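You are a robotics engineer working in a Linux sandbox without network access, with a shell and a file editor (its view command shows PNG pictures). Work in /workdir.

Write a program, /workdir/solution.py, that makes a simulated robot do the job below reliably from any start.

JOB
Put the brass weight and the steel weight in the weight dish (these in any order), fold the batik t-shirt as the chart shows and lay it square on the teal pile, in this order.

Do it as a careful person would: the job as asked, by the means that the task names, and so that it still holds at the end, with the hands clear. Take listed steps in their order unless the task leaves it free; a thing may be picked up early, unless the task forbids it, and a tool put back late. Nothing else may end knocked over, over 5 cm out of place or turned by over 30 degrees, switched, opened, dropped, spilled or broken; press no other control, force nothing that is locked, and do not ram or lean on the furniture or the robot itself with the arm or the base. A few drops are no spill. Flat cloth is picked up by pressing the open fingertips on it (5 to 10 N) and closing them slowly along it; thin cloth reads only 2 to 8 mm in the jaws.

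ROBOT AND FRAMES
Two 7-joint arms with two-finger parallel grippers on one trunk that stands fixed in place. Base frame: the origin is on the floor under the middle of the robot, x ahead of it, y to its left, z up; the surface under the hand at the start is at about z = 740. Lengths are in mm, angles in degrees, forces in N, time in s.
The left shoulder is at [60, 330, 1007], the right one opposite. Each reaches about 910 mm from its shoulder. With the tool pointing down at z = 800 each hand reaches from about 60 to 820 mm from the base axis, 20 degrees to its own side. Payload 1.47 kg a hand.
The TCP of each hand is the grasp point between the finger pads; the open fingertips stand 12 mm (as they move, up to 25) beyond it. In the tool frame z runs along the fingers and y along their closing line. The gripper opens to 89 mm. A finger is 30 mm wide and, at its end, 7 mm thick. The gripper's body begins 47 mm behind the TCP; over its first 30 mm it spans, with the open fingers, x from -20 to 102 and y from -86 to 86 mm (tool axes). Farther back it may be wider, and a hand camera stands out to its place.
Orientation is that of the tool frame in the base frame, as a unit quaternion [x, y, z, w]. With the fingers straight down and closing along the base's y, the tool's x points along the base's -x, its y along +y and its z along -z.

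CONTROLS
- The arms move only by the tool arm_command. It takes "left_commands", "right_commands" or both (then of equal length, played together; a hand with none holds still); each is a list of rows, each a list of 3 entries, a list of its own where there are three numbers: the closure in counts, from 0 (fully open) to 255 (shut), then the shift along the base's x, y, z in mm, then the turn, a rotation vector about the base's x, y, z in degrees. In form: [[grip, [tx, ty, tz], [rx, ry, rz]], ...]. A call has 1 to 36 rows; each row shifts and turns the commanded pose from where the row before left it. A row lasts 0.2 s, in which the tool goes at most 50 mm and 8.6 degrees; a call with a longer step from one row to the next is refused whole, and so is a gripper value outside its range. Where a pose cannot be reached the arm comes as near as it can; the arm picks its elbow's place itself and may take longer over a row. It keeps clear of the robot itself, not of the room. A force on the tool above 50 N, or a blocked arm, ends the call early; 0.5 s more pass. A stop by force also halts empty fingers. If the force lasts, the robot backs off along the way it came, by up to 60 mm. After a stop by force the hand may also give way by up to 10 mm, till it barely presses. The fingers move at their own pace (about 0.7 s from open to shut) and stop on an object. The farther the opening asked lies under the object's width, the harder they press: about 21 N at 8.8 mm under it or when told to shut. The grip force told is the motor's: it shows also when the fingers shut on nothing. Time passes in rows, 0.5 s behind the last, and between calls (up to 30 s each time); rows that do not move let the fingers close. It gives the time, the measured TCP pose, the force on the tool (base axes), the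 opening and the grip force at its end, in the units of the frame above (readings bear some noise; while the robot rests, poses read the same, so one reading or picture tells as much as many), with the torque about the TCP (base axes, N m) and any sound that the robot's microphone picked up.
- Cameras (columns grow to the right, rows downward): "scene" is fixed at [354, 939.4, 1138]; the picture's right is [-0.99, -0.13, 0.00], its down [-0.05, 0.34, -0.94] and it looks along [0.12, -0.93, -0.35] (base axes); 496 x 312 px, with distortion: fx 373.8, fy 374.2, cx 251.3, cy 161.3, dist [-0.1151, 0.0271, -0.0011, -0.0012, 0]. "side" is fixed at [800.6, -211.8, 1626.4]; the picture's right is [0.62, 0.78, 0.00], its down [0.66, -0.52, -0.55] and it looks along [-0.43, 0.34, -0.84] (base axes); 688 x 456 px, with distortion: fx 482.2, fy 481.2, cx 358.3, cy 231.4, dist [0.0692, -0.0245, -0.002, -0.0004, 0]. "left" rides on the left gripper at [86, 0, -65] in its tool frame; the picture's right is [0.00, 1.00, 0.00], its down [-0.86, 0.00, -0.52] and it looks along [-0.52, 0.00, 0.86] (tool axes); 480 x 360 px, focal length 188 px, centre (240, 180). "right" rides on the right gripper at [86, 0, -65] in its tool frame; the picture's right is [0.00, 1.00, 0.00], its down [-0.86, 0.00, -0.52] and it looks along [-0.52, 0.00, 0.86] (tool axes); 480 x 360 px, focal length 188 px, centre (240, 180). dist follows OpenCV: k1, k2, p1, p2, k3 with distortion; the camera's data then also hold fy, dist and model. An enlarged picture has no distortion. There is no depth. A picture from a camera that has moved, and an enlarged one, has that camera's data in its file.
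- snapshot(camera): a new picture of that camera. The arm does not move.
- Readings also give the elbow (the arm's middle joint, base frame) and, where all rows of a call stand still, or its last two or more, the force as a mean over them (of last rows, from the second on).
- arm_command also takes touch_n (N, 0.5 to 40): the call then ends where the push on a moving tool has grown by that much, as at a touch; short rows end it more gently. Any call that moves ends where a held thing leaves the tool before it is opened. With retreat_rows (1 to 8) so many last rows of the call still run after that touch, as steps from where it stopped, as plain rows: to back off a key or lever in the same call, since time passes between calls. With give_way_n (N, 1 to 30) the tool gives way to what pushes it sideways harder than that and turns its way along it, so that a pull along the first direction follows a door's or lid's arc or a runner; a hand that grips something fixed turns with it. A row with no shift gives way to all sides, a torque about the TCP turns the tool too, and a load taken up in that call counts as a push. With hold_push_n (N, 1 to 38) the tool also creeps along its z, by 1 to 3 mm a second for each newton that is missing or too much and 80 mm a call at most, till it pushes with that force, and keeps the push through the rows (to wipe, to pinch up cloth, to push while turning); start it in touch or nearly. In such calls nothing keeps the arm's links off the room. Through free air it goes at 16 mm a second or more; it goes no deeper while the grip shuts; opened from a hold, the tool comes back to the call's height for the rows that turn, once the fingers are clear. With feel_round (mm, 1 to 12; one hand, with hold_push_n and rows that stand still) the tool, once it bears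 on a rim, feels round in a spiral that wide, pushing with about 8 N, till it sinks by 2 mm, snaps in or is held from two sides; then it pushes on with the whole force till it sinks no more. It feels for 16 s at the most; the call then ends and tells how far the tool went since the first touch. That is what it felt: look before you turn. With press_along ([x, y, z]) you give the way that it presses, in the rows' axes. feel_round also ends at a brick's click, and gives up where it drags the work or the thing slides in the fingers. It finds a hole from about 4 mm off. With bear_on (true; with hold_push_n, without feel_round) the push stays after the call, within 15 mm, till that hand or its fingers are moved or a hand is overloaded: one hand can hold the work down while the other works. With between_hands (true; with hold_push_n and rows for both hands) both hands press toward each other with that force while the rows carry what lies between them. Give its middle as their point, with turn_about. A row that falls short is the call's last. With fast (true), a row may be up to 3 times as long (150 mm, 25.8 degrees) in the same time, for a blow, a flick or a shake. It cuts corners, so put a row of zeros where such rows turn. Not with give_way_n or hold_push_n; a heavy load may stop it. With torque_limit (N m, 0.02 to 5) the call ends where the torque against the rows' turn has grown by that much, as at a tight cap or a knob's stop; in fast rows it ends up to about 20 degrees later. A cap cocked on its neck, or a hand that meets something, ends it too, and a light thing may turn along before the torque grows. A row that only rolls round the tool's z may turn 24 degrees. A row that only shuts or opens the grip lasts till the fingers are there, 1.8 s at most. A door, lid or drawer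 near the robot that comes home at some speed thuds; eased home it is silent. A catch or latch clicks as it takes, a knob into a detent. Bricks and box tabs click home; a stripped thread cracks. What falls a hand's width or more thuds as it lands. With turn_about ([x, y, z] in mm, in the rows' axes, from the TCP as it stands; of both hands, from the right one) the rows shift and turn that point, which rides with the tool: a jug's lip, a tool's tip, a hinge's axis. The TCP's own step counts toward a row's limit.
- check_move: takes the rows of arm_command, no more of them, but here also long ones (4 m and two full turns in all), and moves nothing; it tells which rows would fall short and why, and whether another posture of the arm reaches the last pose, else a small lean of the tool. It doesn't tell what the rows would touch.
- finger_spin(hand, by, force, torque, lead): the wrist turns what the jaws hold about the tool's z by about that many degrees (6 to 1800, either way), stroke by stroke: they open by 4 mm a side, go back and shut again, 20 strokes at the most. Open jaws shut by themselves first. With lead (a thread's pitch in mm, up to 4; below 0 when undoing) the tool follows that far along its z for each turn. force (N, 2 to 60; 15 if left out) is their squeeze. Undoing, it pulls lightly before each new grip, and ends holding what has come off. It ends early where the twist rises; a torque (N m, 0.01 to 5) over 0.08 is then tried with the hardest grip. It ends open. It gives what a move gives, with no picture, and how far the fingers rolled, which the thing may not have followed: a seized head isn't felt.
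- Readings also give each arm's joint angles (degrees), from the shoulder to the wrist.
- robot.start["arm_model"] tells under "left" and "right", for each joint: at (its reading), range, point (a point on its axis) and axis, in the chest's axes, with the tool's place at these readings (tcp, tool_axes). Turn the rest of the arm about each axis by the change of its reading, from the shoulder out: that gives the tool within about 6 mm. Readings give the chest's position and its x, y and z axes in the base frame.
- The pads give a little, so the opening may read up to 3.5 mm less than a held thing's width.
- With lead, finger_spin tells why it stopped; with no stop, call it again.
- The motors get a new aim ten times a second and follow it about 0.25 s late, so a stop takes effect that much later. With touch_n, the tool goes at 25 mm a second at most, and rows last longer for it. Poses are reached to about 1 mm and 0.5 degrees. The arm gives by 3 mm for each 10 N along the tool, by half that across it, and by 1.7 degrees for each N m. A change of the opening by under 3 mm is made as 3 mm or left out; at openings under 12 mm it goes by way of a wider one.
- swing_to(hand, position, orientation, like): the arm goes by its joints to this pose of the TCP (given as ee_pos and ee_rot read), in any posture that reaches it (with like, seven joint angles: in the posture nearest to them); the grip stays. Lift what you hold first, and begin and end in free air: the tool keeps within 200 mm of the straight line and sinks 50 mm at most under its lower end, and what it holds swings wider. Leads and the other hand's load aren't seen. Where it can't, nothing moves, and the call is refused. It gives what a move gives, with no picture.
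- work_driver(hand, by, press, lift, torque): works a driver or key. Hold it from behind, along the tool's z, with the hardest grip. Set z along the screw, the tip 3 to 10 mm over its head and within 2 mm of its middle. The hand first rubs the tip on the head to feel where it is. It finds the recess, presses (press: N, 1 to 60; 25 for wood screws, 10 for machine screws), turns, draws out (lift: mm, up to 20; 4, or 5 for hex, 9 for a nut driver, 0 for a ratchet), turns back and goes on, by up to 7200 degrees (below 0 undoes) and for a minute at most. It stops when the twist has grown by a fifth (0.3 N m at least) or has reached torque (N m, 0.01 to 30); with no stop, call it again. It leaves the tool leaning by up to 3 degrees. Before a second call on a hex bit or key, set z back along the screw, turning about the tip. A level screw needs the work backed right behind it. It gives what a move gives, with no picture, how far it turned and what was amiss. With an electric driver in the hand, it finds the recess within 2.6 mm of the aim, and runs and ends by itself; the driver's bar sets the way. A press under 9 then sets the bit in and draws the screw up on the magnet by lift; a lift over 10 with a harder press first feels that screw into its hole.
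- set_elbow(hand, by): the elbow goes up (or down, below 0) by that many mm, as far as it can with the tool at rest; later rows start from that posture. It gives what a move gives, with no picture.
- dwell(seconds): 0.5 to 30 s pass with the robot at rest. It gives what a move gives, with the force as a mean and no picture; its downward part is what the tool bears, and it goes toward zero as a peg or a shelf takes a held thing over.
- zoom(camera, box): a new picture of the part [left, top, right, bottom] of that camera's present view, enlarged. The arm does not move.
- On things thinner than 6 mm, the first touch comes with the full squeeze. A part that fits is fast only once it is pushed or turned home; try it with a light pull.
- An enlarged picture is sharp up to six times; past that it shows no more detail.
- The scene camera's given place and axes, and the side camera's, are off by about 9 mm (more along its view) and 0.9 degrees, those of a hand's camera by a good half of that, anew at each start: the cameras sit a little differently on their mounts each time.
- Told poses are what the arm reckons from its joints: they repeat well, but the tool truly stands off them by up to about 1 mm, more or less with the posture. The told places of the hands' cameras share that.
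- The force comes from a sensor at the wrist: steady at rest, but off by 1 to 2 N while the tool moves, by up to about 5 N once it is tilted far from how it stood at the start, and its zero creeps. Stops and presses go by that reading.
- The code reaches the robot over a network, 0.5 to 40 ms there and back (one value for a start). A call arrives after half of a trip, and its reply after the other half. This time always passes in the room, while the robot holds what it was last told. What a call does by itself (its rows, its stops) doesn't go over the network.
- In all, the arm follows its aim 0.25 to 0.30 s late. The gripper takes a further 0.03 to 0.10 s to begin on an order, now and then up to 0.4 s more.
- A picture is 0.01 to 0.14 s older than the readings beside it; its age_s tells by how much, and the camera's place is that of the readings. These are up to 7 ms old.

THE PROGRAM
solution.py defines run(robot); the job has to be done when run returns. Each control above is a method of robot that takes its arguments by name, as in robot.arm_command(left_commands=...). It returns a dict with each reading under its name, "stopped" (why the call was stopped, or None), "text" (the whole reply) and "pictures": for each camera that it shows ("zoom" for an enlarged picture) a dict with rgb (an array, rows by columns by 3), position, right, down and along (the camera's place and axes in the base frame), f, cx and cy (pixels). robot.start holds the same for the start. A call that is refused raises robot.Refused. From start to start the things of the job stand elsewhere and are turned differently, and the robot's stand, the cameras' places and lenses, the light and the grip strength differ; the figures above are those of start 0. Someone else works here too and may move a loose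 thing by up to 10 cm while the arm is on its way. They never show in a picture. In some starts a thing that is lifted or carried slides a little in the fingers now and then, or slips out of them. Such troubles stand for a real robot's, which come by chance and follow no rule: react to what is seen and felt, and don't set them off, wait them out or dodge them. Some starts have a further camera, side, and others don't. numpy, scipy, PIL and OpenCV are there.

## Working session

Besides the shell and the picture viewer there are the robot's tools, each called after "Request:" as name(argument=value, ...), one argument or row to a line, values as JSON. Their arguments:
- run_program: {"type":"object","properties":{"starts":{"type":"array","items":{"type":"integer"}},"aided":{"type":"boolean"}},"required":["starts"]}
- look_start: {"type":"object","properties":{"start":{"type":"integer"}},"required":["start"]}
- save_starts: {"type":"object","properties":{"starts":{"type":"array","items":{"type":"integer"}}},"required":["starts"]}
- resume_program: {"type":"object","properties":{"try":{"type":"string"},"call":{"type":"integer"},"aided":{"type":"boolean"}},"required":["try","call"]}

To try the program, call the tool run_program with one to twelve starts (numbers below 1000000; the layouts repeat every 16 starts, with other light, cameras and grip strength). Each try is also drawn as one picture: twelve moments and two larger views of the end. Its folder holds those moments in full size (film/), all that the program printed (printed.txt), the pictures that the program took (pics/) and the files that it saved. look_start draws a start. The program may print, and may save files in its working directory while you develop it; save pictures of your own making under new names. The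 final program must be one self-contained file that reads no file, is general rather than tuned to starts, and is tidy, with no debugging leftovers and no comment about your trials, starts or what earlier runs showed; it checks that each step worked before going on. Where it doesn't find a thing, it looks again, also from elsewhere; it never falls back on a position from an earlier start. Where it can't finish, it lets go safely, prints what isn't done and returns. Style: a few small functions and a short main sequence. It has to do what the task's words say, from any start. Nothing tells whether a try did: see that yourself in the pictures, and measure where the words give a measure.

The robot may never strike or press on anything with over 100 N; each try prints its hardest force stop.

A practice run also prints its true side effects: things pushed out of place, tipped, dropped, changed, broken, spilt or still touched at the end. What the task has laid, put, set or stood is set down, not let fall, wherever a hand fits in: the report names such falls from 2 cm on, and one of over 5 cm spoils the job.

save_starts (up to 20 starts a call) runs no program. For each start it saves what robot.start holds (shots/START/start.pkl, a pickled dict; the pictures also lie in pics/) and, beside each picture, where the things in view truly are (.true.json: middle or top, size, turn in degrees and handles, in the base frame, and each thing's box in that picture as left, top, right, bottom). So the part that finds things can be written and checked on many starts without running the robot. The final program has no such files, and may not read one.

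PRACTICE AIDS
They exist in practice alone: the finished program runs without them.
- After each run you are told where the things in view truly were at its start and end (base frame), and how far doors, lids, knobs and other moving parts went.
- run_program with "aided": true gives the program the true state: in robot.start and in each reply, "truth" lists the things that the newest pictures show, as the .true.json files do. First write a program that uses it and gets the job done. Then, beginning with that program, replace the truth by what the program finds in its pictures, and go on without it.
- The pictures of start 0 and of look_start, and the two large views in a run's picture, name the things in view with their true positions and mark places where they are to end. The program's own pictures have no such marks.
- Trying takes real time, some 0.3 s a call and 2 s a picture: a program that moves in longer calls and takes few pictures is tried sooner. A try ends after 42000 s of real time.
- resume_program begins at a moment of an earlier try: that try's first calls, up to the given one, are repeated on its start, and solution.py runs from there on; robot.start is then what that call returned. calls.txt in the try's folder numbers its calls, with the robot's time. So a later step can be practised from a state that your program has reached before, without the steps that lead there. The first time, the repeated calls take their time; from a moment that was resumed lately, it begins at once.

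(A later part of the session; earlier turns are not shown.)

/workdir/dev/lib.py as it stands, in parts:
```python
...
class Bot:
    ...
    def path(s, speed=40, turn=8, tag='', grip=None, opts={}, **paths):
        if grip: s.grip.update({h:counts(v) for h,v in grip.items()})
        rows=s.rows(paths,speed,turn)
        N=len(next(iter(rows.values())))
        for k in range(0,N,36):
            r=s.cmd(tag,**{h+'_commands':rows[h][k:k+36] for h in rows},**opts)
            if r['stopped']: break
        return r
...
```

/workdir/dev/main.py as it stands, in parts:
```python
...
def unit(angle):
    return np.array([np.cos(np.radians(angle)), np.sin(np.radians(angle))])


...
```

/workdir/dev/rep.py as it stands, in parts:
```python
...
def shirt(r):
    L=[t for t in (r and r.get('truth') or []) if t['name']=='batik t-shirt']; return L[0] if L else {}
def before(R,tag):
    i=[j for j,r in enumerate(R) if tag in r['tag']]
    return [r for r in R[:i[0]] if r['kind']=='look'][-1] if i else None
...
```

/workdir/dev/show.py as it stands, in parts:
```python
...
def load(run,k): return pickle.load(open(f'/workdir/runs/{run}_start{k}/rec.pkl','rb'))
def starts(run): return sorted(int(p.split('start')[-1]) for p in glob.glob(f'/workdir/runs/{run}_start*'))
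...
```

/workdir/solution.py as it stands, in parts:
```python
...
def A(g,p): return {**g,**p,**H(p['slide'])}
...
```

```bash
cd /workdir; ls dev runs | head -200; cat dev/rep.py; cat dev/sheets.py; cat dev/pin.sh; nproc
```

```text
dev:
__pycache__
dry.py
exp009.py
exp011.py
harness.py
lib.py
main.py
main011.py
main013.py
main016.py
main018.py
main020.py
par.txt
pin.sh
rep.py
sheet_lay.py
sheet_pat.py
sheets.py
show.py
truth16.pkl
vision.py

runs:
002_start0
003_start0
004_start0
005_start0
006_start0
007_start0
007_start1
007_start12
007_start14
007_start6
007_start9
008_start0
008_start112
008_start128
008_start144
008_start16
008_start160
008_start176
008_start32
008_start48
008_start64
008_start80
008_start96
009_start0
009_start112
009_start128
009_start144
009_start16
009_start160
009_start176
009_start32
009_start48
009_start64
009_start80
009_start96
010_start17
010_start18
010_start19
010_start20
010_start21
010_start22
010_start23
010_start25
010_start28
010_start29
010_start30
010_start31
011_start33
011_start34
011_start36
011_start37
011_start38
011_start39
011_start40
011_start41
011_start42
011_start45
011_start47
011_start48
012_start0
012_start1
012_start112
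012_start13
012_start16
012_start32
012_start4
012_start48
012_start64
012_start80
012_start9
012_start96
013_start49
013_start50
013_start51
013_start52
013_start53
013_start54
013_start55
013_start57
013_start58
013_start60
013_start61
013_start63
014_start49
015_start49
016_start192
016_start56
016_start59
016_start62
016_start65
016_start66
016_start67
016_start68
016_start70
016_start76
016_start77
016_start79
017_start0
017_start16
017_start32
017_start48
017_start64
017_start80
018_start208
018_start69
018_start71
018_start72
018_start73
018_start81
018_start82
018_start83
018_start84
018_start86
018_start92
018_start93
019_start0
019_start16
019_start32
019_start48
019_start64
019_start80
020_start102
020_start74
020_start75
020_start78
020_start85
020_start87
020_start88
020_start89
020_start91
020_start95
020_start97
020_start99
import sys; sys.path.insert(0,'/workdir/dev')
from show import *
np.set_printoptions(precision=0,suppress=True,linewidth=200)
def shirt(r):
    L=[t for t in (r and r.get('truth') or []) if t['name']=='batik t-shirt']; return L[0] if L else {}
def before(R,tag):
    i=[j for j,r in enumerate(R) if tag in r['tag']]
    return [r for r in R[:i[0]] if r['kind']=='look'][-1] if i else None
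if __name__=='__main__':
  run=sys.argv[1]
  for k in starts(run):
    R=load(run,k)
    print(k,'top',*[shirt(r).get('top_z') for r in (before(R,'fold_side'),before(R,'fold_hem'),before(R,'lay_on_pile'))],end=' | ')
    r=after(R,'lay_on_pile'); s=shirt(r)
    if not s: print(); continue
    p=max((t for t in r['truth'] if t['name'].startswith('folded')),key=lambda t:t['centre'][2]); A=np.array([M.unit(p['yaw']+90),M.unit(p['yaw']+180)])
    f=lambda q:(np.array(q)[...,:2]-p['centre'][:2])@A.T
    c=f(s['corners']); c=c[np.lexsort((c[:,1]>0,c[:,0]>0))]
    print('top',s['top_z'],'mid',f(s['centre']),'corners',*c,'neck',f(s['neck']),s['neck'][2],'hem',*f(s['own_corners'][:2]),'cuff',*f(s['own_corners'][2:]))
import sys; sys.path.insert(0,'/workdir/dev')
from show import *
run=sys.argv[1]; S=starts(run); R={k:load(run,k) for k in S}
ims=[];ims2=[]
for k in S:
    L=[r for r in R[k] if r['kind']=='look']
    i=[j for j,r in enumerate(R[k]) if 'lay_on_pile' in r['tag']]
    r=[r for r in R[k][:i[0]] if r['kind']=='look'][-1] if i else None
    ims.append(norm(top(r,centre(r,750),150,150,750,.8,-90)) if r else None)
    r=after(R[k],'lay_on_pile')
    ims2.append(norm(top(r,centre(r,790),150,150,790,.8)) if r else None)
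sheet('/tmp/a.png',ims,S,4,(375,375)); sheet('/tmp/b.png',ims2,S,4,(375,375))
for d in $(ls -d runs/$1_start* | sort -V); do echo ${d##*start} $(for s in turn_face_down fold_side fold_hem lay_on_pile; do grep -E "$s/pinch\]" $d/log.txt | grep -E "o=[0-9]\.[0-9] \|" | grep -oE "o=[0-9.]+" | sed 's/o=//'; echo '|'; done) $(grep ^packet $d/log.txt | cut -c1-70) $(grep -cE "SHORT|refused" $d/log.txt); done
2
```

```bash
cd /workdir; cat dev/show.py; python dev/sheets.py 020; python dev/rep.py 020; sh dev/pin.sh 020
```

```text
import sys,glob,pickle,os; sys.path.insert(0,'/workdir/dev')
import numpy as np, cv2, main as M
def load(run,k): return pickle.load(open(f'/workdir/runs/{run}_start{k}/rec.pkl','rb'))
def starts(run): return sorted(int(p.split('start')[-1]) for p in glob.glob(f'/workdir/runs/{run}_start*'))
def top(r,c,hx,hy,z,s=1.,ang=0):
    v=M.View(r['pic'],r['err']); X,Y=np.meshgrid(np.arange(hx,-hx,-s),np.arange(hy,-hy,-s),indexing='ij')
    a,b=M.unit(ang),M.unit(ang+90)
    P=np.stack([c[0]+X*a[0]+Y*b[0],c[1]+X*a[1]+Y*b[1],X*0+z],-1); p=(P-v.position)@v.projection.T; uv=(p[...,:2]/p[...,2:]).astype(np.float32)
    return cv2.remap(r['pic']['rgb'],uv[...,0],uv[...,1],cv2.INTER_CUBIC)
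def centre(r,z):
    v=M.View(r['pic'],r['err']); c=v.point([240,125],z)
    L=[M.points_of(p).mean(0) for p,w in v.blobs('teal',z,10000)]
    return min(L,key=lambda q:np.linalg.norm(q-c)) if L else c
def norm(im): 
    g=np.percentile(im.reshape(-1,3),95,axis=0); return np.clip(255*(im/np.maximum(g,120)*.9)**.8,0,255).astype(np.uint8)
def sheet(name,ims,labels,cols,size=None):
    size=size or ims[0].shape[1::-1]; out=[]
    for i,l in zip(ims,labels):
        i=np.zeros((size[1],size[0],3),np.uint8) if i is None else cv2.resize(np.ascontiguousarray(i[:,:,::-1]),size,interpolation=cv2.INTER_AREA)
        cv2.putText(i,str(l),(4,18),0,.6,(0,0,0),3); cv2.putText(i,str(l),(4,18),0,.6,(0,255,255),1); out.append(i)
    while len(out)%cols: out.append(out[0]*0)
    cv2.imwrite(name,np.vstack([np.hstack(out[i:i+cols]) for i in range(0,len(out),cols)]))
def after(rec,tag,n=0):
    idx=[i for i,r in enumerate(rec) if tag in r['tag']]
    L=[r for r in rec[idx[-1]+1:] if r['kind']=='look'] if idx else []
    return L[n] if len(L)>n else None
def pick(rec,a,b,kind,hand=None):
    L=[r for r in rec if a in r['tag'] and r['tag'].endswith(b) and r['kind']==kind and (hand is None or r.get('hand')==hand)]
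    return L[-1]['pic']['rgb'] if L else None
74 top 758.0 768.0 771.0 | top 818.0 mid [-1.  2.] corners [-103.  -89.] [-103.   85.] [106. -95.] [105.  93.] neck [121.  -5.] 775.0 hem [92. 95.] [ 88. -58.] cuff [35. 49.] [ 53. -46.]
75 top 759.0 760.0 773.0 | top 814.0 mid [-3.  3.] corners [-98. -90.] [-103.   89.] [121. -73.] [108.  96.] neck [120.  17.] 776.0 hem [92. 50.] [ 88. -58.] cuff [44. 56.] [ 33. -46.]
78 top 760.0 760.0 777.0 | top 813.0 mid [-12.   2.] corners [-109.  -87.] [-103.   92.] [ 86. -97.] [ 92. 109.] neck [100.   9.] 787.0 hem [103.  78.] [ 94. -51.] cuff [15. 55.] [ 11. -46.]
85 top 758.0 772.0 777.0 | top 815.0 mid [-23.  -1.] corners [-116.  -95.] [-117.   87.] [ 102. -100.] [ 88. 111.] neck [73. -7.] 788.0 hem [107.  63.] [108. -68.] cuff [-20.  51.] [  3. -58.]
87 top 759.0 763.0 776.0 | top 820.0 mid [-1.  1.] corners [-86. -97.] [-92.  95.] [119. -83.] [117.  94.] neck [87.  4.] 789.0 hem [116.  35.] [113. -42.] cuff [13. 52.] [ 11. -54.]
88 top 759.0 760.0 776.0 | top 813.0 mid [-14.   2.] corners [-104.  -90.] [-112.   86.] [  95. -102.] [ 92. 106.] neck [91.  8.] 788.0 hem [105.  63.] [108. -59.] cuff [11. 61.] [  9. -44.]
89 top 758.0 765.0 773.0 | top 818.0 mid [126. 520.] corners [ 42. 563.] [141. 423.] [233. 510.] [126. 629.] neck [187. 564.] 742.0 hem [141. 567.] [163. 519.] cuff [ 85. 561.] [161. 473.]
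91 top 758.0 761.0 772.0 | top 818.0 mid [4. 6.] corners [-88. -79.] [-80. 103.] [120. -81.] [130.  85.] neck [90.  2.] 802.0 hem [103.  47.] [ 80. -35.] cuff [19. 59.] [ 11. -53.]
95 top 758.0 770.0 780.0 | top 811.0 mid [-18.   3.] corners [-112.  -86.] [-114.   87.] [ 85. -93.] [95. 92.] neck [91. 13.] 793.0 hem [105.  46.] [ 91. -34.] cuff [ 3. 57.] [  1. -49.]
97 top 758.0 764.0 773.0 | top 781.0 mid [-51. 309.] corners [-109.  433.] [-159.  261.] [ -6. 197.] [ 61. 405.] neck [-20. 417.] 746.0 hem [-47. 398.] [ 14. 363.] cuff [-97. 357.] [ 13. 334.]
99 top 758.0 762.0 770.0 | top 836.0 mid [-11. -16.] corners [-88. -93.] [-92.  79.] [132. -89.] [119.  98.] neck [  1. -93.] 808.0 hem [123.  39.] [130. -45.] cuff [-12.  40.] [ 19. -48.]
102 top 759.0 767.0 776.0 | top 815.0 mid [-4.  1.] corners [-105.  -86.] [-105.   85.] [101. -97.] [96. 99.] neck [110.   1.] 783.0 hem [96. 83.] [ 94. -55.] cuff [39. 48.] [ 48. -48.]
74 5.1 4.1 | 5.7 1.9 | 3.5 3.5 | 5.9 8.1 | packet -91.5 [424.6 -21.6] [213.9 186.9] 228.17870628822942 0.89510299 0
75 4.0 3.3 | 5.3 2.0 | 4.3 4.3 | 8.2 8.9 | packet -91.0 [386.4 -27. ] [210.2 189. ] 227.26717823816588 1.39392169 0
78 4.2 3.0 | 5.7 1.9 | 4.9 5.3 | 8.0 8.7 | packet -95.0 [403.9 -57.1] [207.7 187.5] 218.83859598321868 0.24434130 0
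85 5.1 3.5 | 6.1 1.9 | 7.0 5.1 | 8.3 9.0 | packet -90.75 [400.2 -27.8] [227.1 189.5] 233.9406838656036 0.36950632 0
87 3.9 4.7 | 2.3 2.1 | 5.2 3.6 | 8.1 7.3 | packet -92.25 [401.8 -34.3] [210.2 191.1] 221.94283296148663 -0.147129 0
88 6.1 3.2 | 2.9 1.9 | 5.1 5.1 | 8.3 7.7 | packet -91.25 [392.4 -25.9] [225.3 184. ] 231.92297539750436 -0.694614 0
89 4.1 5.1 | 4.3 3.5 | 4.9 4.9 | 9.7 9.2 | packet -91.0 [398.7 -28.8] [216.3 182.6] 225.38458916468284 -0.2197786 1
91 5.1 4.3 | 5.5 2.0 | 4.7 4.7 | 4.7 3.9 4.7 3.5 8.6 7.0 | packet -89.5 [399.5 -23.6] [210.5 186. ] 218.637462854869 -1.060467465 packet -87.0 [397.9 -50.6] [209.4 187. ] 218.7253463080835 -1.52623546 0
95 4.0 4.4 | 3.2 2.0 | 4.4 3.6 | 7.6 8.4 | packet -90.75 [430.3 -24.2] [215.2 185.2] 229.51194936872088 0.0916271 0
97 3.9 3.5 | 5.9 2.0 | 5.9 4.3 | 7.4 9.0 | packet -92.5 [415.5 -25.9] [213.5 181.9] 230.69290041067848 0.06172414 1
99 4.5 3.1 | 4.8 2.0 | 4.8 3.6 | 8.4 9.2 | packet -89.5 [404.2 -26.2] [211.2 196.7] 217.91316040850398 -1.0168347 0
102 4.1 3.3 | 6.3 1.9 | 5.9 3.0 | 7.8 7.0 | packet -89.75 [479.6 -25.7] [208. 183.7] 219.28153038134937 -0.336371 0
```

```bash
cd /workdir; cat runs/020_start95/log.txt | cut -c1-230 | grep -vE "calibrate|find/look_at|put_weights" 
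```

```text
{'W': 180, 'end': 'A', 'hop': 42, 'hoff': 6, 'hz': 13, 'hlean': 10, 'hu': -6.0, 'lag': 12, 'fop': 50, 'foff': 7, 'fforce': 7, 'D': 45, 'fz': 16, 'fl': 16, 'fr': 10, 'tilt': 8, 'gap': 56, 'steps': 9, 'fend': -8.0, 'out': 65, 'least
[park] t=3 real=8  | l [340.1 480.  959.4 180.1  -0.3   0.1] Fz0.1 o=88.8 | r [ 452.5  -98.2 1014.1  360.     0.     0. ] Fz-0.1 o=88.8
[park] t=6 real=20  | l [340.2 480.  959.9 179.9  -0.2   0.1] Fz0.0 o=88.8 | r [ 339.6 -480.2  959.9  180.    -0.2    0. ] Fz-0.1 o=88.8
calib left 7 [  4.3   2.9  -4.3   0.4   0.1   0.1 599.6  20.3] [-0.  -0.3  0.3  0.3 -0.  -0.2 -0.3  0.4  0.  -0.4 -0.1 -0.2  0.1  0.5]
calib right 7 [  0.    4.9   0.2  -0.1  -0.1   0.2 599.9  20. ] [-0.1 -0.1 -0.1  0.1  0.1  0.2 -0.1 -0.3  0.1  0.   0.   0.1  0.2 -0.1]
dish [390.5 350.5] 90.0 [136.7  83.3] []
loose [array([482., 264.]), array([ 428., -195.])]
weight [483. 266.]
dish [391.1 350.2] 89.5 [137.4  83.7] [array([389., 379.])]
loose [array([ 429., -196.])]
weight [ 428. -194.]
dish [390.6 350.1] 89.75 [137.6  83.1] [array([389., 380.]), array([387., 322.])]
shirt 0.0 [323.5  20. ] 429.4444444444444
[turn_face_down/pinch] t=130 real=406  | l [340.5 479.8 959.9 179.8   0.2  -0.2] Fz-0.2 o=88.8 | r [741.7  51.4 873.9 179.9  30.9  -0.1] Fz0.1 o=88.8
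[turn_face_down/pinch] t=132 real=412  | l [341.7 171.8 865.6 179.8   0.    0.1] Fz-0.2 o=88.8 | r [741.7  51.2 873.9 179.9  30.9  -0.1] Fz0.2 o=88.8
[turn_face_down/pinch] t=134 real=426  | l [341.5 112.3 747.4 180.5  -0.2  -0. ] Fz0.2 o=32.0 | r [742.2 112.8 753.  180.   31.    0.2] Fz-0.3 o=32.0
[turn_face_down/pinch] t=140 real=890  | l [342.7 111.1 742.  180.3   0.3  -0.2] Fz6.3 o=4.0 | r [743.4 114.3 749.3 180.1  31.3   0.5] Fz7.0 o=4.4
[turn_face_down] t=147 real=1450  | l [ 698.8  221.1 1081.4   90.     9.1   -1.1] Fz-0.3 o=4.0 | r [ 698.5 -182.1 1082.4   90.2   14.3  -16.2] Fz-0.3 o=4.0
[turn_face_down] t=153 real=1833  | l [349.  220.9 751.8  89.8  -0.   -0.2] Fz0.2 o=3.6 | r [ 348.5 -180.3  756.6   89.7    0.1  -20.2] Fz0.2 o=4.0
[turn_face_down/release/grip] t=154 real=1898  | l [349.  220.9 751.8  89.8  -0.   -0.2] Fz0.1 o=21.6 | r [ 348.2 -180.6  756.8   89.7   -0.1  -20.3] Fz0.2 o=22.0
[turn_face_down/release] t=156 real=1953  | l [303.3 219.8 832.3  89.8   0.1  -0.1] Fz0.0 o=21.6 | r [ 303.5 -179.6  837.2   90.2   -0.   -19.8] Fz-0.1 o=22.0
half -90.0 [330.2 235.2] 255.5555555555556 [  1.1 254.4] 343.05555555555554 326.20562471184877 443.22222222222223
[fold_side/pinch] t=163 real=1982  | l [340.9 479.7 960.  179.8   0.2  -0.2] Fz0.1 o=21.6 | r [ 663.3 -151.2  866.1   90.1    0.1    0.1] Fz0.0 o=88.8
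[fold_side/pinch] t=166 real=1994  | l [574.8 276.1 866.6  90.    0.1  -0.2] Fz0.1 o=21.6 | r [ 663.1 -150.8  866.    90.     0.     0.2] Fz-0.1 o=88.8
[fold_side/pinch] t=167 real=2030  | l [574.  215.  745.5  90.   -0.4   0.2] Fz-0.2 o=29.6 | r [662.7 -91.6 745.8  90.    0.   -0.3] Fz-0.2 o=29.6
[fold_side/pinch] t=170 real=2204  | l [575.6 214.3 741.7  89.8  -0.2   0. ] Fz8.6 o=3.2 | r [663.8 -90.1 741.8  90.2   0.   -0.2] Fz6.7 o=2.0
[fold_side] t=173 real=2356  | l [486.4 215.2 748.9  89.9  -0.1   0.1] Fz1.5 o=3.2 | r [400.7 -92.  747.9  89.7   0.2  -0.1] Fz0.8 o=2.0
[fold_side/release/grip] t=175 real=2446  | l [486.3 215.8 748.3  90.4  -0.1   0.1] Fz0.2 o=22.4 | r [400.1 -92.3 748.   89.7   0.1  -0.1] Fz0.4 o=22.0
[fold_side/release] t=177 real=2544  | l [443.  215.4 833.2  89.8   0.3   0.3] Fz-0.2 o=22.4 | r [356.5 -90.6 832.7  90.2   0.1  -0.1] Fz-0.1 o=22.0
strip -89.75 [433.3 239.7] [178.9 181.1 183.3 186.6 186.6] -4.079522720717989 443.87600302864706
shift 55.21714049876681 collar to [ 430.9 -128. ]
[fold_hem/pinch] t=185 real=2569  | l [340.4 479.4 960.2 179.9   0.1  -0. ] Fz0.1 o=22.4 | r [503.5 165.3 870.1 180.3  -0.9   1.4] Fz0.0 o=88.8
[fold_hem/pinch] t=189 real=2583  | l [363.2 284.1 870.2   0.2   2.7  -0.1] Fz0.0 o=22.4 | r [503.5 165.  870.5 180.3  -0.8   1.4] Fz-0.1 o=88.8
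[fold_hem/pinch] t=190 real=2603  | l [363.  224.3 751.6   0.2   3.2   0.2] Fz0.2 o=41.2 | r [502.8 224.7 750.2 180.3  -0.8   1.5] Fz-0.7 o=42.0
[fold_hem/pinch] t=194 real=2780  | l [364.9 222.8 744.1   0.1   3.6   0.2] Fz6.8 o=4.4 | r [504.8 225.2 743.7 180.3  -0.3   1.7] Fz7.2 o=3.6
[fold_hem] t=196 real=2905  | l [359.6 238.3 855.    0.2   6.2  -0.2] Fz-0.1 o=4.4 | r [500.3 236.1 851.1 180.1   1.4   4.5] Fz-0.4 o=3.6
[fold_hem] t=200 real=3130  | l [361.1 -96.5 756.    0.5  10.    0. ] Fz0.8 o=4.4 | r [500.5 -94.5 754.4 180.1  -1.8   0.2] Fz1.9 o=3.6
[fold_hem/release/grip] t=201 real=3195  | l [361.  -96.1 755.8   0.5  10.    0.2] Fz0.5 o=21.6 | r [500.4 -94.6 753.1 180.1  -1.9   0.2] Fz1.1 o=21.6
[fold_hem/release] t=203 real=3294  | l [ 361.8 -139.8  835.5    0.1   10.    -0.1] Fz-0.2 o=21.6 | r [ 500.9 -139.7  833.6  180.1   -2.3   -0. ] Fz-0.2 o=21.6
home 22.5 [ 547.6 -401.4]
near [ 505.3 -280. ]
[push_pile] t=213 real=3335  | l [340.  479.9 960.1 179.9   0.2  -0.1] Fz0.1 o=21.6 | r [ 598.1 -516.7  850.9  112.5   -5.3   12.9] Fz-0.4 o=88.8
[push_pile] t=214 real=3341  | l [339.9 480.1 960.1 179.9   0.2  -0. ] Fz0.0 o=21.6 | r [ 598.5 -515.3  736.5  112.5   -5.3   12.9] Fz-0.3 o=88.8
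[push_pile] t=218 real=3370  | l [339.9 480.1 960.1 179.9   0.2  -0.1] Fz0.1 o=21.6 | r [ 507.  -379.5  737.1   89.8   -0.5   14. ] Fz2.3 o=89.2
[push_pile] t=220 real=3376  | l [339.9 480.1 960.1 179.9   0.2  -0. ] Fz0.2 o=21.6 | r [ 510.2 -408.7  739.    90.2    0.3   13.8] Fz-0.1 o=88.8
[push_pile] t=221 real=3381  | l [339.9 480.  960.1 179.9   0.2  -0.1] Fz0.2 o=21.6 | r [ 508.  -410.9  870.6   89.8    0.2   14.1] Fz-0.2 o=88.8
packet -90.75 [430.3 -24.2] [215.2 185.2] 229.51194936872088 0.0916271689993664
pile 3.5 [ 502.9 -276.9] [212.7 175.6] 220.2581636296365
[lay_on_pile/pinch] t=230 real=3421  | l [339.9 480.  960.1 179.9   0.2  -0.1] Fz0.1 o=21.6 | r [487.4   5.4 889.  179.1 -10.2  -7.8] Fz-0.1 o=88.8
[lay_on_pile/pinch] t=232 real=3430  | l [375.2 126.3 890.5 179.2  15.8  -7.7] Fz0.1 o=21.6 | r [487.4   5.3 888.9 179.1 -10.2  -7.8] Fz-0.2 o=88.8
[lay_on_pile/pinch] t=233 real=3461  | l [376.2  67.4 769.6 179.3  16.1  -8.6] Fz0.2 o=49.6 | r [487.   64.2 767.8 179.7 -10.1  -8. ] Fz-0.5 o=50.0
[lay_on_pile/pinch] t=237 real=3777  | l [377.4  54.7 750.3 179.4  16.2  -8.9] Fz7.3 o=7.6 | r [488.8  54.8 750.6 179.7  -9.7  -8. ] Fz7.7 o=8.4
[lay_on_pile] t=240 real=4002  | l [372.8 -37.1 991.6 179.1  15.8   0.1] Fz-0.6 o=7.2 | r [484.8 -41.2 986.9 179.  -10.4   0.1] Fz-0.9 o=7.6
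[lay_on_pile] t=243 real=4278  | l [ 665.2 -211.5  944.8   93.7   13.7  -28.6] Fz-0.3 o=6.8 | r [ 672.7 -322.4  944.    93.6   -0.5    9.9] Fz-0.6 o=7.6
[lay_on_pile] t=246 real=4473  | l [ 497.  -220.5  875.3   93.3    0.7  -16.7] Fz-0.1 o=6.8 | r [ 503.6 -333.1  872.9   93.6   -0.5    9.9] Fz-0.7 o=7.6
[lay_on_pile] t=247 real=4638  | l [ 427.6 -225.1  802.9   93.5    1.3  -16.7] Fz1.9 o=6.8 | r [ 434.3 -337.2  802.2   93.6   -0.2   10. ] Fz1.2 o=7.6
[lay_on_pile/release/grip] t=248 real=4729  | l [ 426.1 -225.2  802.4   93.4    1.3  -16.7] Fz0.2 o=21.6 | r [ 433.1 -338.   800.9   93.6   -1.    10.2] Fz0.0 o=21.6
[lay_on_pile/release] t=251 real=4826  | l [ 379.2 -228.8  882.5   93.6    0.9  -17.1] Fz0.2 o=21.6 | r [ 386.  -339.8  879.8   93.6   -0.6    9.7] Fz-0.2 o=21.6
done 1.75 [ 496.7 -272.8] [222.6 187.1]
[square_up] t=260 real=4863  | l [340.9 479.3 960.1 180.1  -0.2  -0.1] Fz0.1 o=21.6 | r [ 573.2 -420.4  892.6   93.8   -0.2   -0. ] Fz-0.1 o=88.4
[square_up] t=263 real=4873  | l [ 556.4 -124.6  892.1   93.7    0.1    0.2] Fz0.1 o=21.6 | r [ 573.4 -420.6  892.4   93.8   -0.2   -0. ] Fz-0.2 o=88.4
[square_up] t=265 real=4880  | l [ 554.8 -126.4  767.2   93.2    0.    -0.2] Fz-0.1 o=49.6 | r [ 574.1 -421.3  767.6   93.     0.2    0. ] Fz-0.3 o=49.6
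[square_up] t=268 real=4919  | l [ 555.6 -124.6  768.3   93.7    0.    -0.2] Fz0.0 o=49.6 | r [ 573.7 -420.1  767.7   93.4    0.2    0. ] Fz-0.5 o=49.6
[square_up] t=269 real=4926  | l [ 556.5 -126.1  890.2   93.2    0.2    0. ] Fz0.1 o=49.6 | r [ 574.4 -421.9  891.5   93.9   -0.3    0.2] Fz-0.3 o=49.6
patted 2.75 [ 496.4 -272.4] [222.2 187.5]
```

View /tmp/a.png

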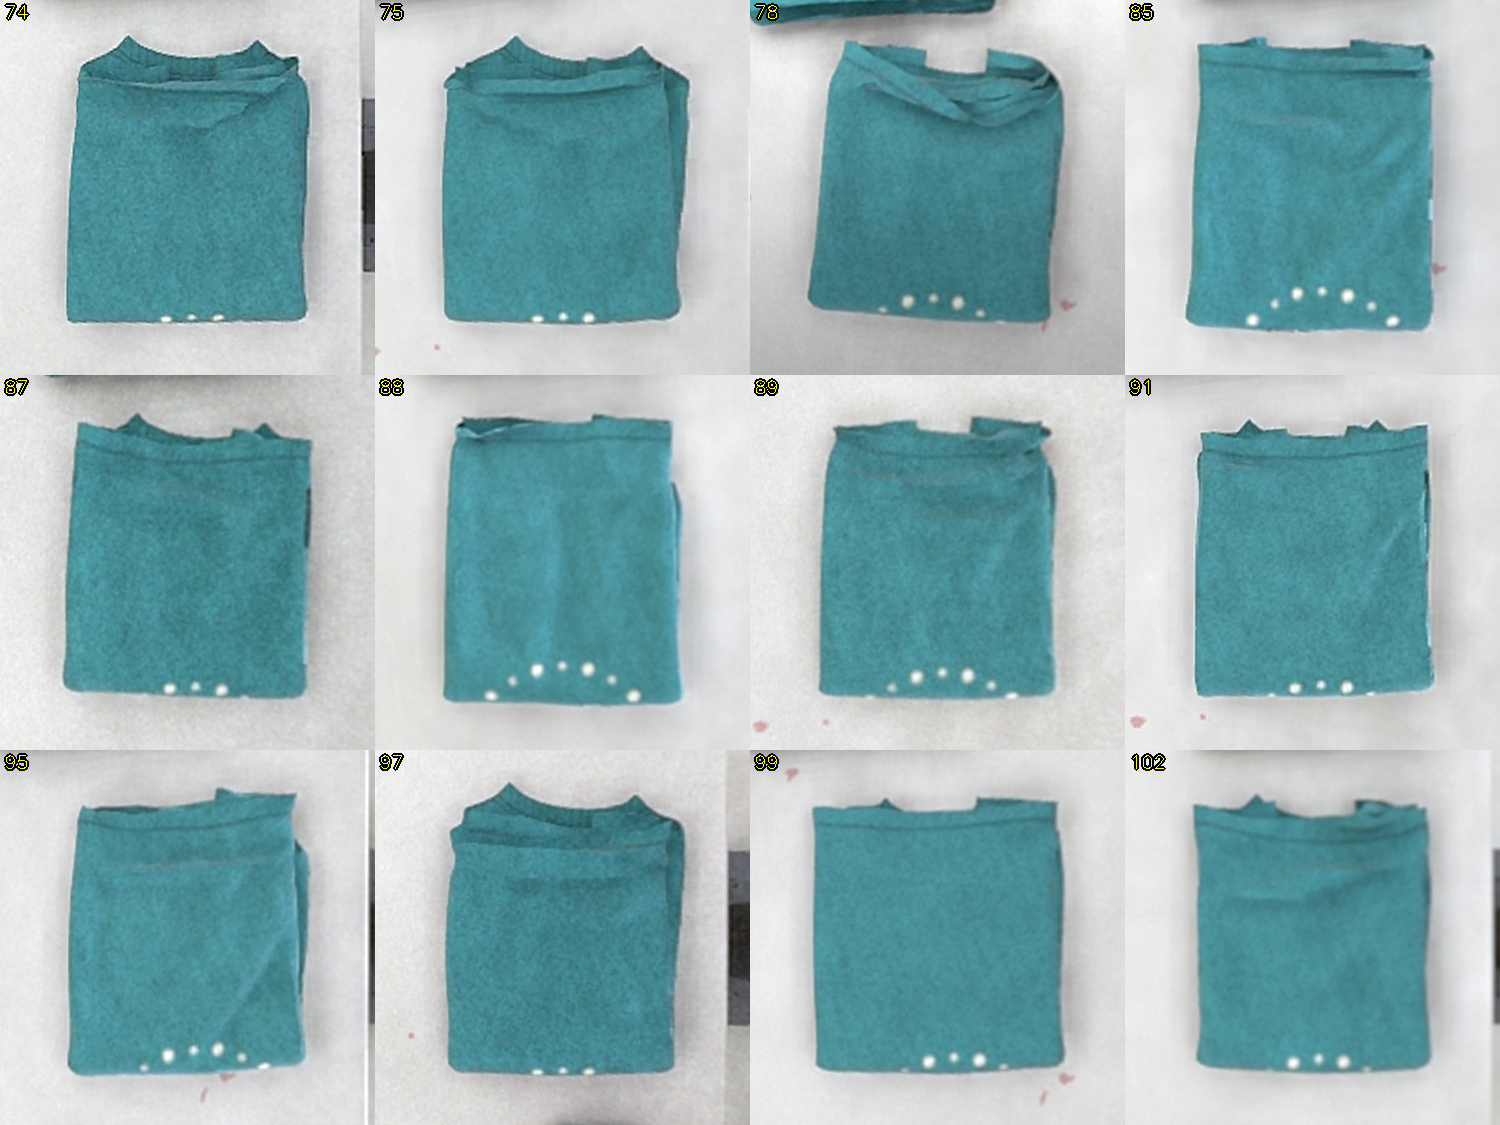

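View /tmp/b.png

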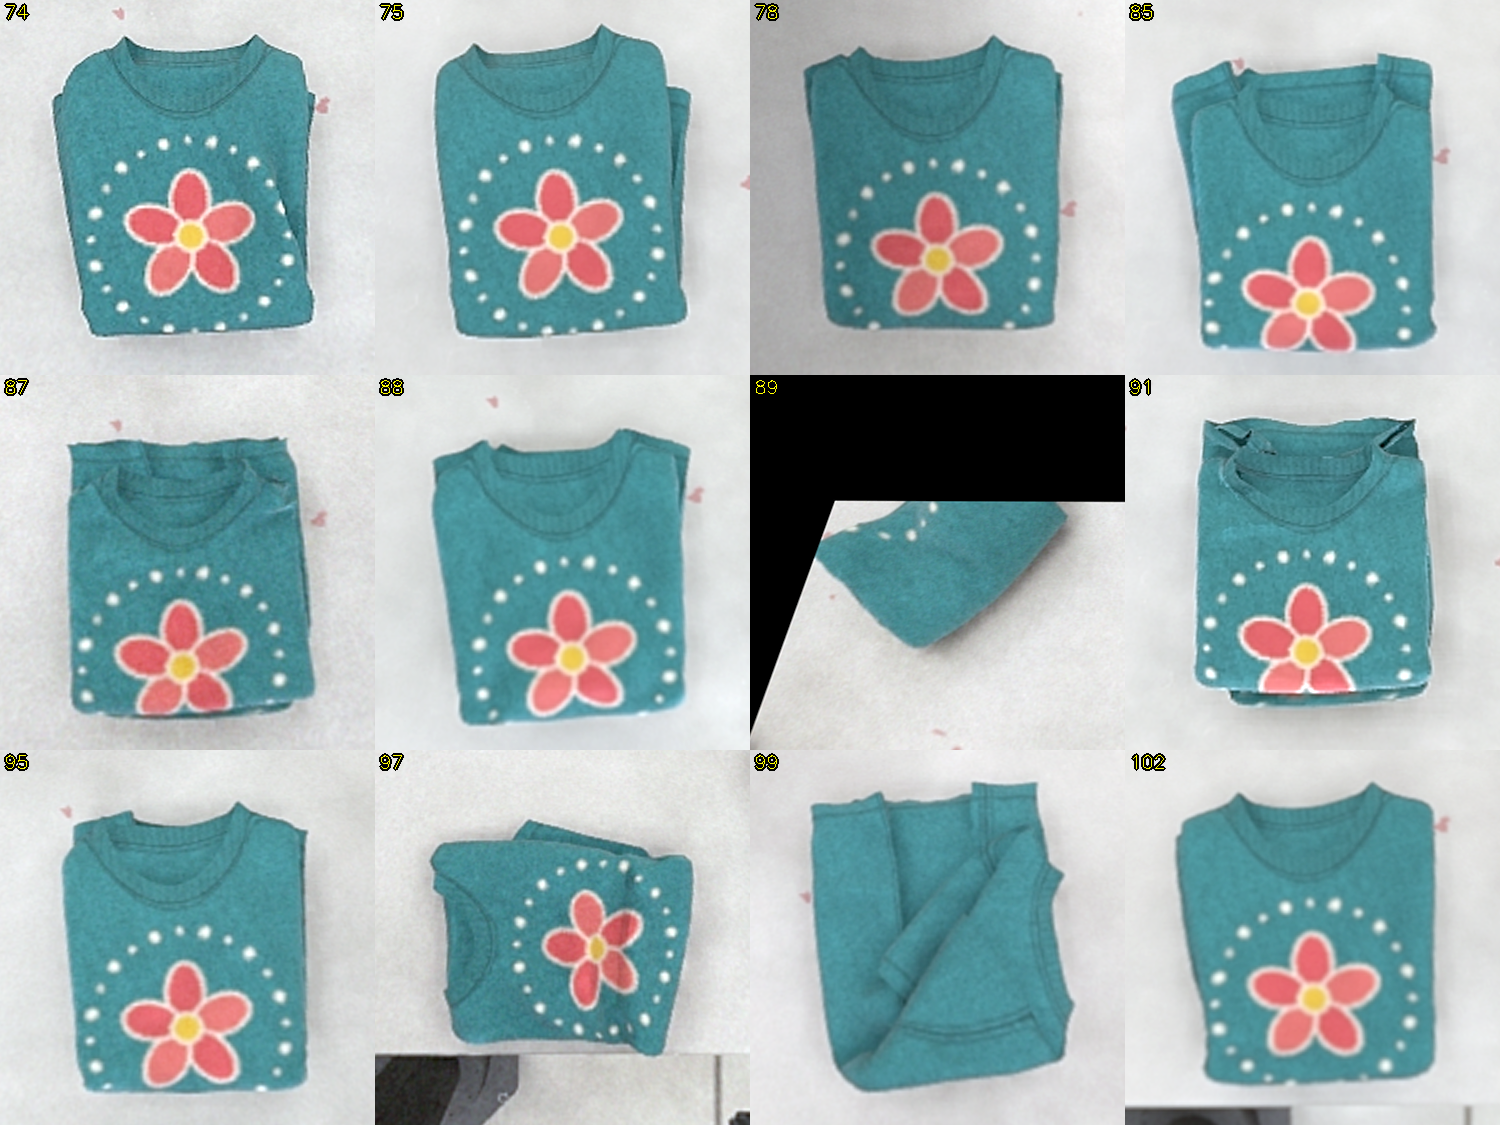

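```bash
cd /workdir; cat > /tmp/an1.py <<'E'
import sys,re; sys.path.insert(0,'/workdir/dev')
from rep import *
for run in ('016','018','020'):
  for k in starts(run):
    R=load(run,k); log=open(f'/workdir/runs/{run}_start{k}/log.txt').read()
    a=shirt(before(R,'fold_hem')); b=shirt(before(R,'lay_on_pile'))
    if not a or not b: continue
    sh=float(re.findall(r'shift ([\d.]+)',log)[-1]); st=re.findall(r'strip (.*)',log)[-1]
    hd=float(st.split()[0]); A=np.array([M.unit(hd),M.unit(hd+90)])
    d=A@(np.array(b['neck'][:2])-a['neck'][:2])
    hem0=np.array(a['own_corners'])[:2,:2]; hem1=np.array(b['own_corners'])[:2,:2]
    h0=(hem0-a['neck'][:2])@A.T; h1=(hem1-b['neck'][:2])@A.T
    hu=re.findall(r"'hu': ([-\d.]+)",log)[0]
    pk=re.findall(r'packet ([-\d.]+)',log)[0]
    print(run,k,'hd',hd,pk,'shift',round(sh),'neck moved',round(d[0]+sh),round(d[1]),'| hem before',*h0,'after',*h1,'hu',hu,'tgt',st.split(']')[-1].split()[0][:5], re.findall(r'\[[^\]]*\]',st)[1])
E
python /tmp/an1.py
```

```text
016 56 hd -90.25 -90.75 shift 120 neck moved -21 -8 | hem before [-427.  -24.] [-421.   23.] after [ 33. -28.] [34. 32.] hu -20 tgt -3.96 [182.3 184.5 184.5 186.7 185.5]
016 59 hd -90.25 -90.0 shift 175 neck moved -16 -28 | hem before [-425.  -22.] [-422.   25.] after [35. -6.] [22. 50.] hu -20 tgt -6.31 [180.1 184.4 183.4 185.6 185.5]
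016 62 hd -90.25 -90.75 shift 123 neck moved -27 -9 | hem before [-428.  -21.] [-423.   30.] after [ 42. -21.] [39. 42.] hu -20 tgt -5.38 [182.3 183.9 185.6 185.8 181.2]
016 65 hd -89.25 -89.25 shift 221 neck moved -10 -3 | hem before [-426.  -21.] [-422.   16.] after [ 32. -28.] [27. 21.] hu -20 tgt -6.21 [178.7 180.9 181.5 183.4 179.8]
016 66 hd -89.5 -87.75 shift 219 neck moved -17 -10 | hem before [-428.  -20.] [-422.   34.] after [ 24. -21.] [24. 45.] hu -20 tgt -4.30 [184.3 181.3 179.4 181.1 180. ]
016 67 hd -91.0 -91.0 shift 74 neck moved -12 -4 | hem before [-429.  -16.] [-423.   37.] after [ 33. -21.] [36. 41.] hu -20 tgt -6.33 [183.7 181.6 182.6 185.7 186.7]
016 68 hd -90.25 -89.0 shift 216 neck moved -13 -12 | hem before [-427.  -16.] [-419.   28.] after [ 28. -12.] [19. 41.] hu -20 tgt -3.87 [178.9 181.2 182.3 185.5 187.8]
016 70 hd -90.25 -89.75 shift 118 neck moved -20 -16 | hem before [-428.  -21.] [-426.   45.] after [ 37. -26.] [37. 67.] hu -20 tgt -6.64 [188.8 188.9 184.5 184.4 184.4]
016 77 hd -90.0 -90.25 shift 168 neck moved -21 -14 | hem before [-426.  -22.] [-421.   28.] after [ 43. -14.] [37. 44.] hu -20 tgt -4.5 [183.3 184.4 183.3 182.2 182.2]
016 79 hd -91.25 -90.75 shift 74 neck moved -14 -5 | hem before [-427.  -17.] [-422.   31.] after [ 37. -24.] [32. 36.] hu -20 tgt -6.08 [182.3 181.2 182.4 186.9 185.3]
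016 192 hd -90.25 -91.0 shift 74 neck moved -14 -1 | hem before [-427.  -17.] [-421.   29.] after [ 32. -39.] [34. 31.] hu -20 tgt -4.93 [181.1 183.3 183.4 185.7 186.6]
018 69 hd -90.5 -90.25 shift 119 neck moved -22 1 | hem before [-427.   -5.] [-426.   32.] after [ 34. -13.] [33. 33.] hu -20 tgt -3.46 [175.5 173.3 171.2 173.3 174.5]
018 71 hd -88.25 -88.5 shift 115 neck moved -16 5 | hem before [-425.  -23.] [-422.   25.] after [ 32. -40.] [34. 23.] hu -20 tgt -5.15 [177.7 175.9 177.3 179.6 179.7]
018 72 hd -89.5 -91.0 shift 117 neck moved -15 -7 | hem before [-432.   -9.] [-421.   22.] after [ 35. -10.] [20. 28.] hu -20 tgt -3.21 [172.  170.  173.2 174.3 175.6]
018 73 hd -90.0 -89.75 shift 144 neck moved -18 -15 | hem before [-426.  -22.] [-422.   42.] after [-16. -15.] [-18.  59.] hu 28 tgt -4.5 [188.9 186.7 183.3 184.4 184.4]
018 81 hd -89.5 -93.0 shift 201 neck moved 18 -14 | hem before [-429.  -12.] [-420.   30.] after [-21.  -7.] [-30.  43.] hu 36 tgt -3.82 [178.7 183.1 187.8 187.9 188.8]
018 82 hd -90.25 -89.0 shift 199 neck moved -14 -13 | hem before [-426.  -28.] [-424.   28.] after [-29. -21.] [-28.  69.] hu 44 tgt -5.37 [185.6 185.5 184.5 184.5 183.4]
018 83 hd -90.5 -89.5 shift 52 neck moved -20 -5 | hem before [-429.  -15.] [-422.   33.] after [ -2. -20.] [-14.  42.] hu 28 tgt -4.39 [182.2 181.3 182.2 186.5 187.7]
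018 84 hd -90.25 -89.5 shift 212 neck moved -12 -2 | hem before [-425.   -5.] [-425.   21.] after [24. -9.] [27. 26.] hu -20 tgt -2.94 [169.9 170.  168.9 167.7 170. ]
018 86 hd -91.25 -91.0 shift 99 neck moved 4 -3 | hem before [-427.  -20.] [-423.   33.] after [-12. -36.] [-17.  36.] hu 36 tgt -5.08 [184.5 184.5 183.9 188.1 188.9]
018 92 hd -92.75 -92.5 shift 218 neck moved -6 -8 | hem before [-421.  -25.] [-426.   14.] after [ 16. -22.] [12. 24.] hu -20 tgt -3.43 [175.1 176.9 178.  182.1 180.9]
018 93 hd -89.75 -91.25 shift 146 neck moved -12 -22 | hem before [-428.  -19.] [-419.   27.] after [-17.  -6.] [-32.  49.] hu 36 tgt -4.58 [178.9 181.2 182.3 184.5 185.6]
018 208 hd -92.5 -93.5 shift 68 neck moved -13 0 | hem before [-424.   -5.] [-424.   16.] after [ 23. -25.] [32. 13.] hu -20 tgt -4.21 [168.3 172.9 172.7 173.7 173. ]
020 74 hd -90.75 -91.5 shift 102 neck moved -13 -7 | hem before [-426.  -19.] [-421.   26.] after [  1. -21.] [-7. 30.] hu 8 tgt -5.20 [181.5 184.3 184.7 185.6 183.4]
020 75 hd -91.0 -91.0 shift 149 neck moved -11 -17 | hem before [-427.  -16.] [-422.   25.] after [  1. -10.] [-5. 46.] hu 8 tgt -6.81 [182.4 182.3 182.6 184.8 186.6]
020 78 hd -89.75 -95.0 shift 101 neck moved 11 -8 | hem before [-427.  -20.] [-421.   29.] after [ 15. -30.] [17. 33.] hu 8 tgt -4.39 [182.2 184.4 186.7 187.8 187. ]
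020 85 hd -92.25 -90.75 shift 120 neck moved -23 -5 | hem before [-426.  -24.] [-426.   44.] after [ 50. -25.] [46. 55.] hu -20 tgt -6.03 [190.3 186.3 183.7 185.5 183. ]
020 87 hd -91.5 -92.25 shift 95 neck moved -5 -5 | hem before [-426.  -20.] [-422.   42.] after [  7. -27.] [ 4. 54.] hu 16 tgt -6.13 [189.2 186.3 184.1 186.  186.2]
020 88 hd -90.0 -91.25 shift 115 neck moved -24 -8 | hem before [-425.  -20.] [-417.   27.] after [ 47. -23.] [44. 29.] hu -20 tgt -5.00 [179.  182.2 183.3 183.3 185.6]
020 89 hd -89.75 -91.0 shift 154 neck moved -18 -5 | hem before [-426.  -22.] [-424.   24.] after [ 32. -28.] [29. 28.] hu -10 tgt -5.61 [181.2 181.1 182.2 182.2 182.3]
020 91 hd -90.0 -89.5 shift 148 neck moved -19 -1 | hem before [-426.  -19.] [-424.   33.] after [ 10. -29.] [ 7. 32.] hu 10 tgt -5.5 [182.2 182.2 183.3 185.6 186.7]
020 95 hd -89.75 -90.75 shift 55 neck moved -25 -9 | hem before [-430.  -16.] [-420.   26.] after [ 33. -16.] [18. 33.] hu -6.0 tgt -4.07 [178.9 181.1 183.3 186.6 186.6]
020 97 hd -91.25 -92.5 shift 200 neck moved -7 -18 | hem before [-427.  -19.] [-419.   20.] after [ -5. -24.] [-11.  33.] hu 8 tgt -6.58 [178.8 179.4 180.2 181.6 182.6]
020 99 hd -90.25 -89.5 shift 47 neck moved -19 -11 | hem before [-427.  -25.] [-425.   47.] after [ 18. -23.] [11. 64.] hu 2 tgt -4.41 [192.2 188.9 188.9 188.9 187.9]
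020 102 hd -90.75 -89.75 shift 97 neck moved -18 -8 | hem before [-427.  -19.] [-423.   43.] after [ 13. -27.] [10. 48.] hu 8 tgt -6.74 [189.1 183.6 181.3 185.6 185.4]
```

```bash
cd /workdir; ls runs/020_start95 runs/020_start95/* | head -30; head -c 1500 runs/020_start95/calls.txt; for r in 010 011 013 016 018 020; do for d in runs/${r}_start*; do n=$(grep -c '^weight' $d/log.txt); [ "$n" != 2 ] && { echo $d; grep -E '^(dish|loose|weight|retry)' $d/log.txt | cut -c1-170; }; done; done
```

```text
runs/020_start95/calls.txt
runs/020_start95/film.png
runs/020_start95/log.txt
runs/020_start95/printed.txt
runs/020_start95/rec.pkl
runs/020_start95/solution.py

runs/020_start95:
calls.txt
film.png
log.txt
printed.txt
rec.pkl
solution.py
1 3.0 s swing_to
2 6.1 s swing_to
3 9.6 s arm_command
4 9.6 s snapshot
5 12.2 s swing_to
6 15.3 s arm_command
7 15.3 s snapshot
8 17.2 s arm_command
9 17.2 s snapshot
10 18.8 s arm_command
11 18.8 s snapshot
12 22.3 s arm_command
13 22.3 s snapshot
14 24.1 s arm_command
15 24.1 s snapshot
16 29.4 s arm_command
17 29.4 s snapshot
18 31.0 s arm_command
19 31.0 s snapshot
20 33.6 s swing_to
21 37.6 s arm_command
22 37.6 s snapshot
23 39.4 s arm_command
24 39.4 s snapshot
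25 42.0 s arm_command
26 42.0 s snapshot
27 45.2 s arm_command
28 45.2 s snapshot
29 47.1 s arm_command
30 47.1 s snapshot
31 52.5 s arm_command
32 52.5 s snapshot
33 55.1 s arm_command
34 55.1 s snapshot
35 58.0 s swing_to
36 60.1 s arm_command
37 60.1 s snapshot
38 62.2 s arm_command
39 62.2 s snapshot
40 64.5 s arm_command
41 64.5 s snapshot
42 67.5 s swing_to
43 70.5 s arm_command
44 70.5 s snapshot
45 73.7 s swing_to
46 76.2 s arm_command
47 76.2 s snapshot
48 78.6 s arm_command
49 81.1 s arm_command
50 82.3 s arm_command
51 84.4 s arm_command
52 85.3 s arm_command
53 86.4 s arm_command
54 87.8 s arm_command
55 87.8 s snapshot
56 89.2 s arm_command
57 89.2 s snapshot
58 91.6 s arm_command
59 91.6 s snapshot
60 94.6 s swing_to
61 97.5 s arm_command
62 97.5 s snapshot
63 100.6 s swing_to
64 105.1 s arm_command
65 105.1 s snapshot
66 106.9 s arm_command
67 110.2 s arm_command
68 111.4 s arm_command
69 116.1 s arm_command
70 117.0 s arm_command
71 118.2 s arm_command
72 119.5 s arm_command
73 119.5 s snapshot
7runs/013_start55
dish [340.5 301. ] 90.0 [137.8  83.3] []
loose [array([330.,  88.]), array([ 355., -227.])]
weight [331.  89.]
dish [340.5 300. ] 90.0 [137.8  83.3] [array([341., 329.])]
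loose [array([ 356., -226.])]
weight [ 355. -227.]
retry stopped in row 8 (left hand): the held thing left the tool; the commanded pose is now the measured one
dish [340.5 300. ] 90.0 [137.8  83.3] [array([339., 330.])]
loose [array([ 340., -143.])]
weight [ 343. -140.]
dish [340.6 300.1] 89.75 [137.9  83.6] [array([341., 329.]), array([339., 270.])]
runs/013_start57
dish [341. 250.] 90.0 [137.8  84.4] []
loose [array([440., 124.]), array([ 373., -290.])]
weight [441. 124.]
dish [341. 250.] 89.75 [137.5  84.1] [array([340., 278.])]
loose [array([ 373., -291.])]
weight [ 371. -290.]
retry stopped in row 6 (right hand): the held thing left the tool; the commanded pose is now the measured one
dish [341. 250.] 90.0 [137.8  84.4] [array([340., 277.])]
loose [array([ 368., -258.])]
weight [ 369. -255.]
dish [341. 250.] 90.0 [137.8  84.4] [array([339., 222.]), array([339., 278.])]
runs/020_start74
dish [390.5 300. ] 90.0 [137.8  83.3] []
loose [array([486., 170.]), array([ 379., -153.])]
weight [489. 170.]
dish [390.4 300.1] 90.5 [137.3  84.2] [array([389., 328.])]
loose [array([ 380., -154.])]
weight [ 380. -149.]
retry stopped in row 5 (left hand): the held thing left the tool; the commanded pose is now the measured one
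dish [390.5 301. ] 90.0 [137.8  83.3] [array([390., 328.])]
loose [array([ 385., -157.])]
weight [ 386. -153.]
dish [391.1 300.6] 90.25 [136.8  84. ] [array([390., 328.]), array([390., 275.])]
runs/020_start85
dish [290.5 299.5] 90.0 [138.9  85.6] []
loose [array([397., 201.]), array([ 333., -250.])]
weight [399. 202.]
retry stopped in row 5 (left hand): the held thing left the tool; the commanded pose is now the measured one
dish [290.5 299.5] 90.0 [138.9  85.6] []
loose [array([400., 198.]), array([ 333., -250.])]
weight [400. 199.]
dish [290.5 299.5] 90.0 [138.9  85.6] [array([290., 328.])]
loose [array([ 331., -252.])]
weight [ 332. -250.]
dish [290.5 299. ] 90.0 [137.8  85.6] [array([290., 327.]), array([288., 271.])]
```

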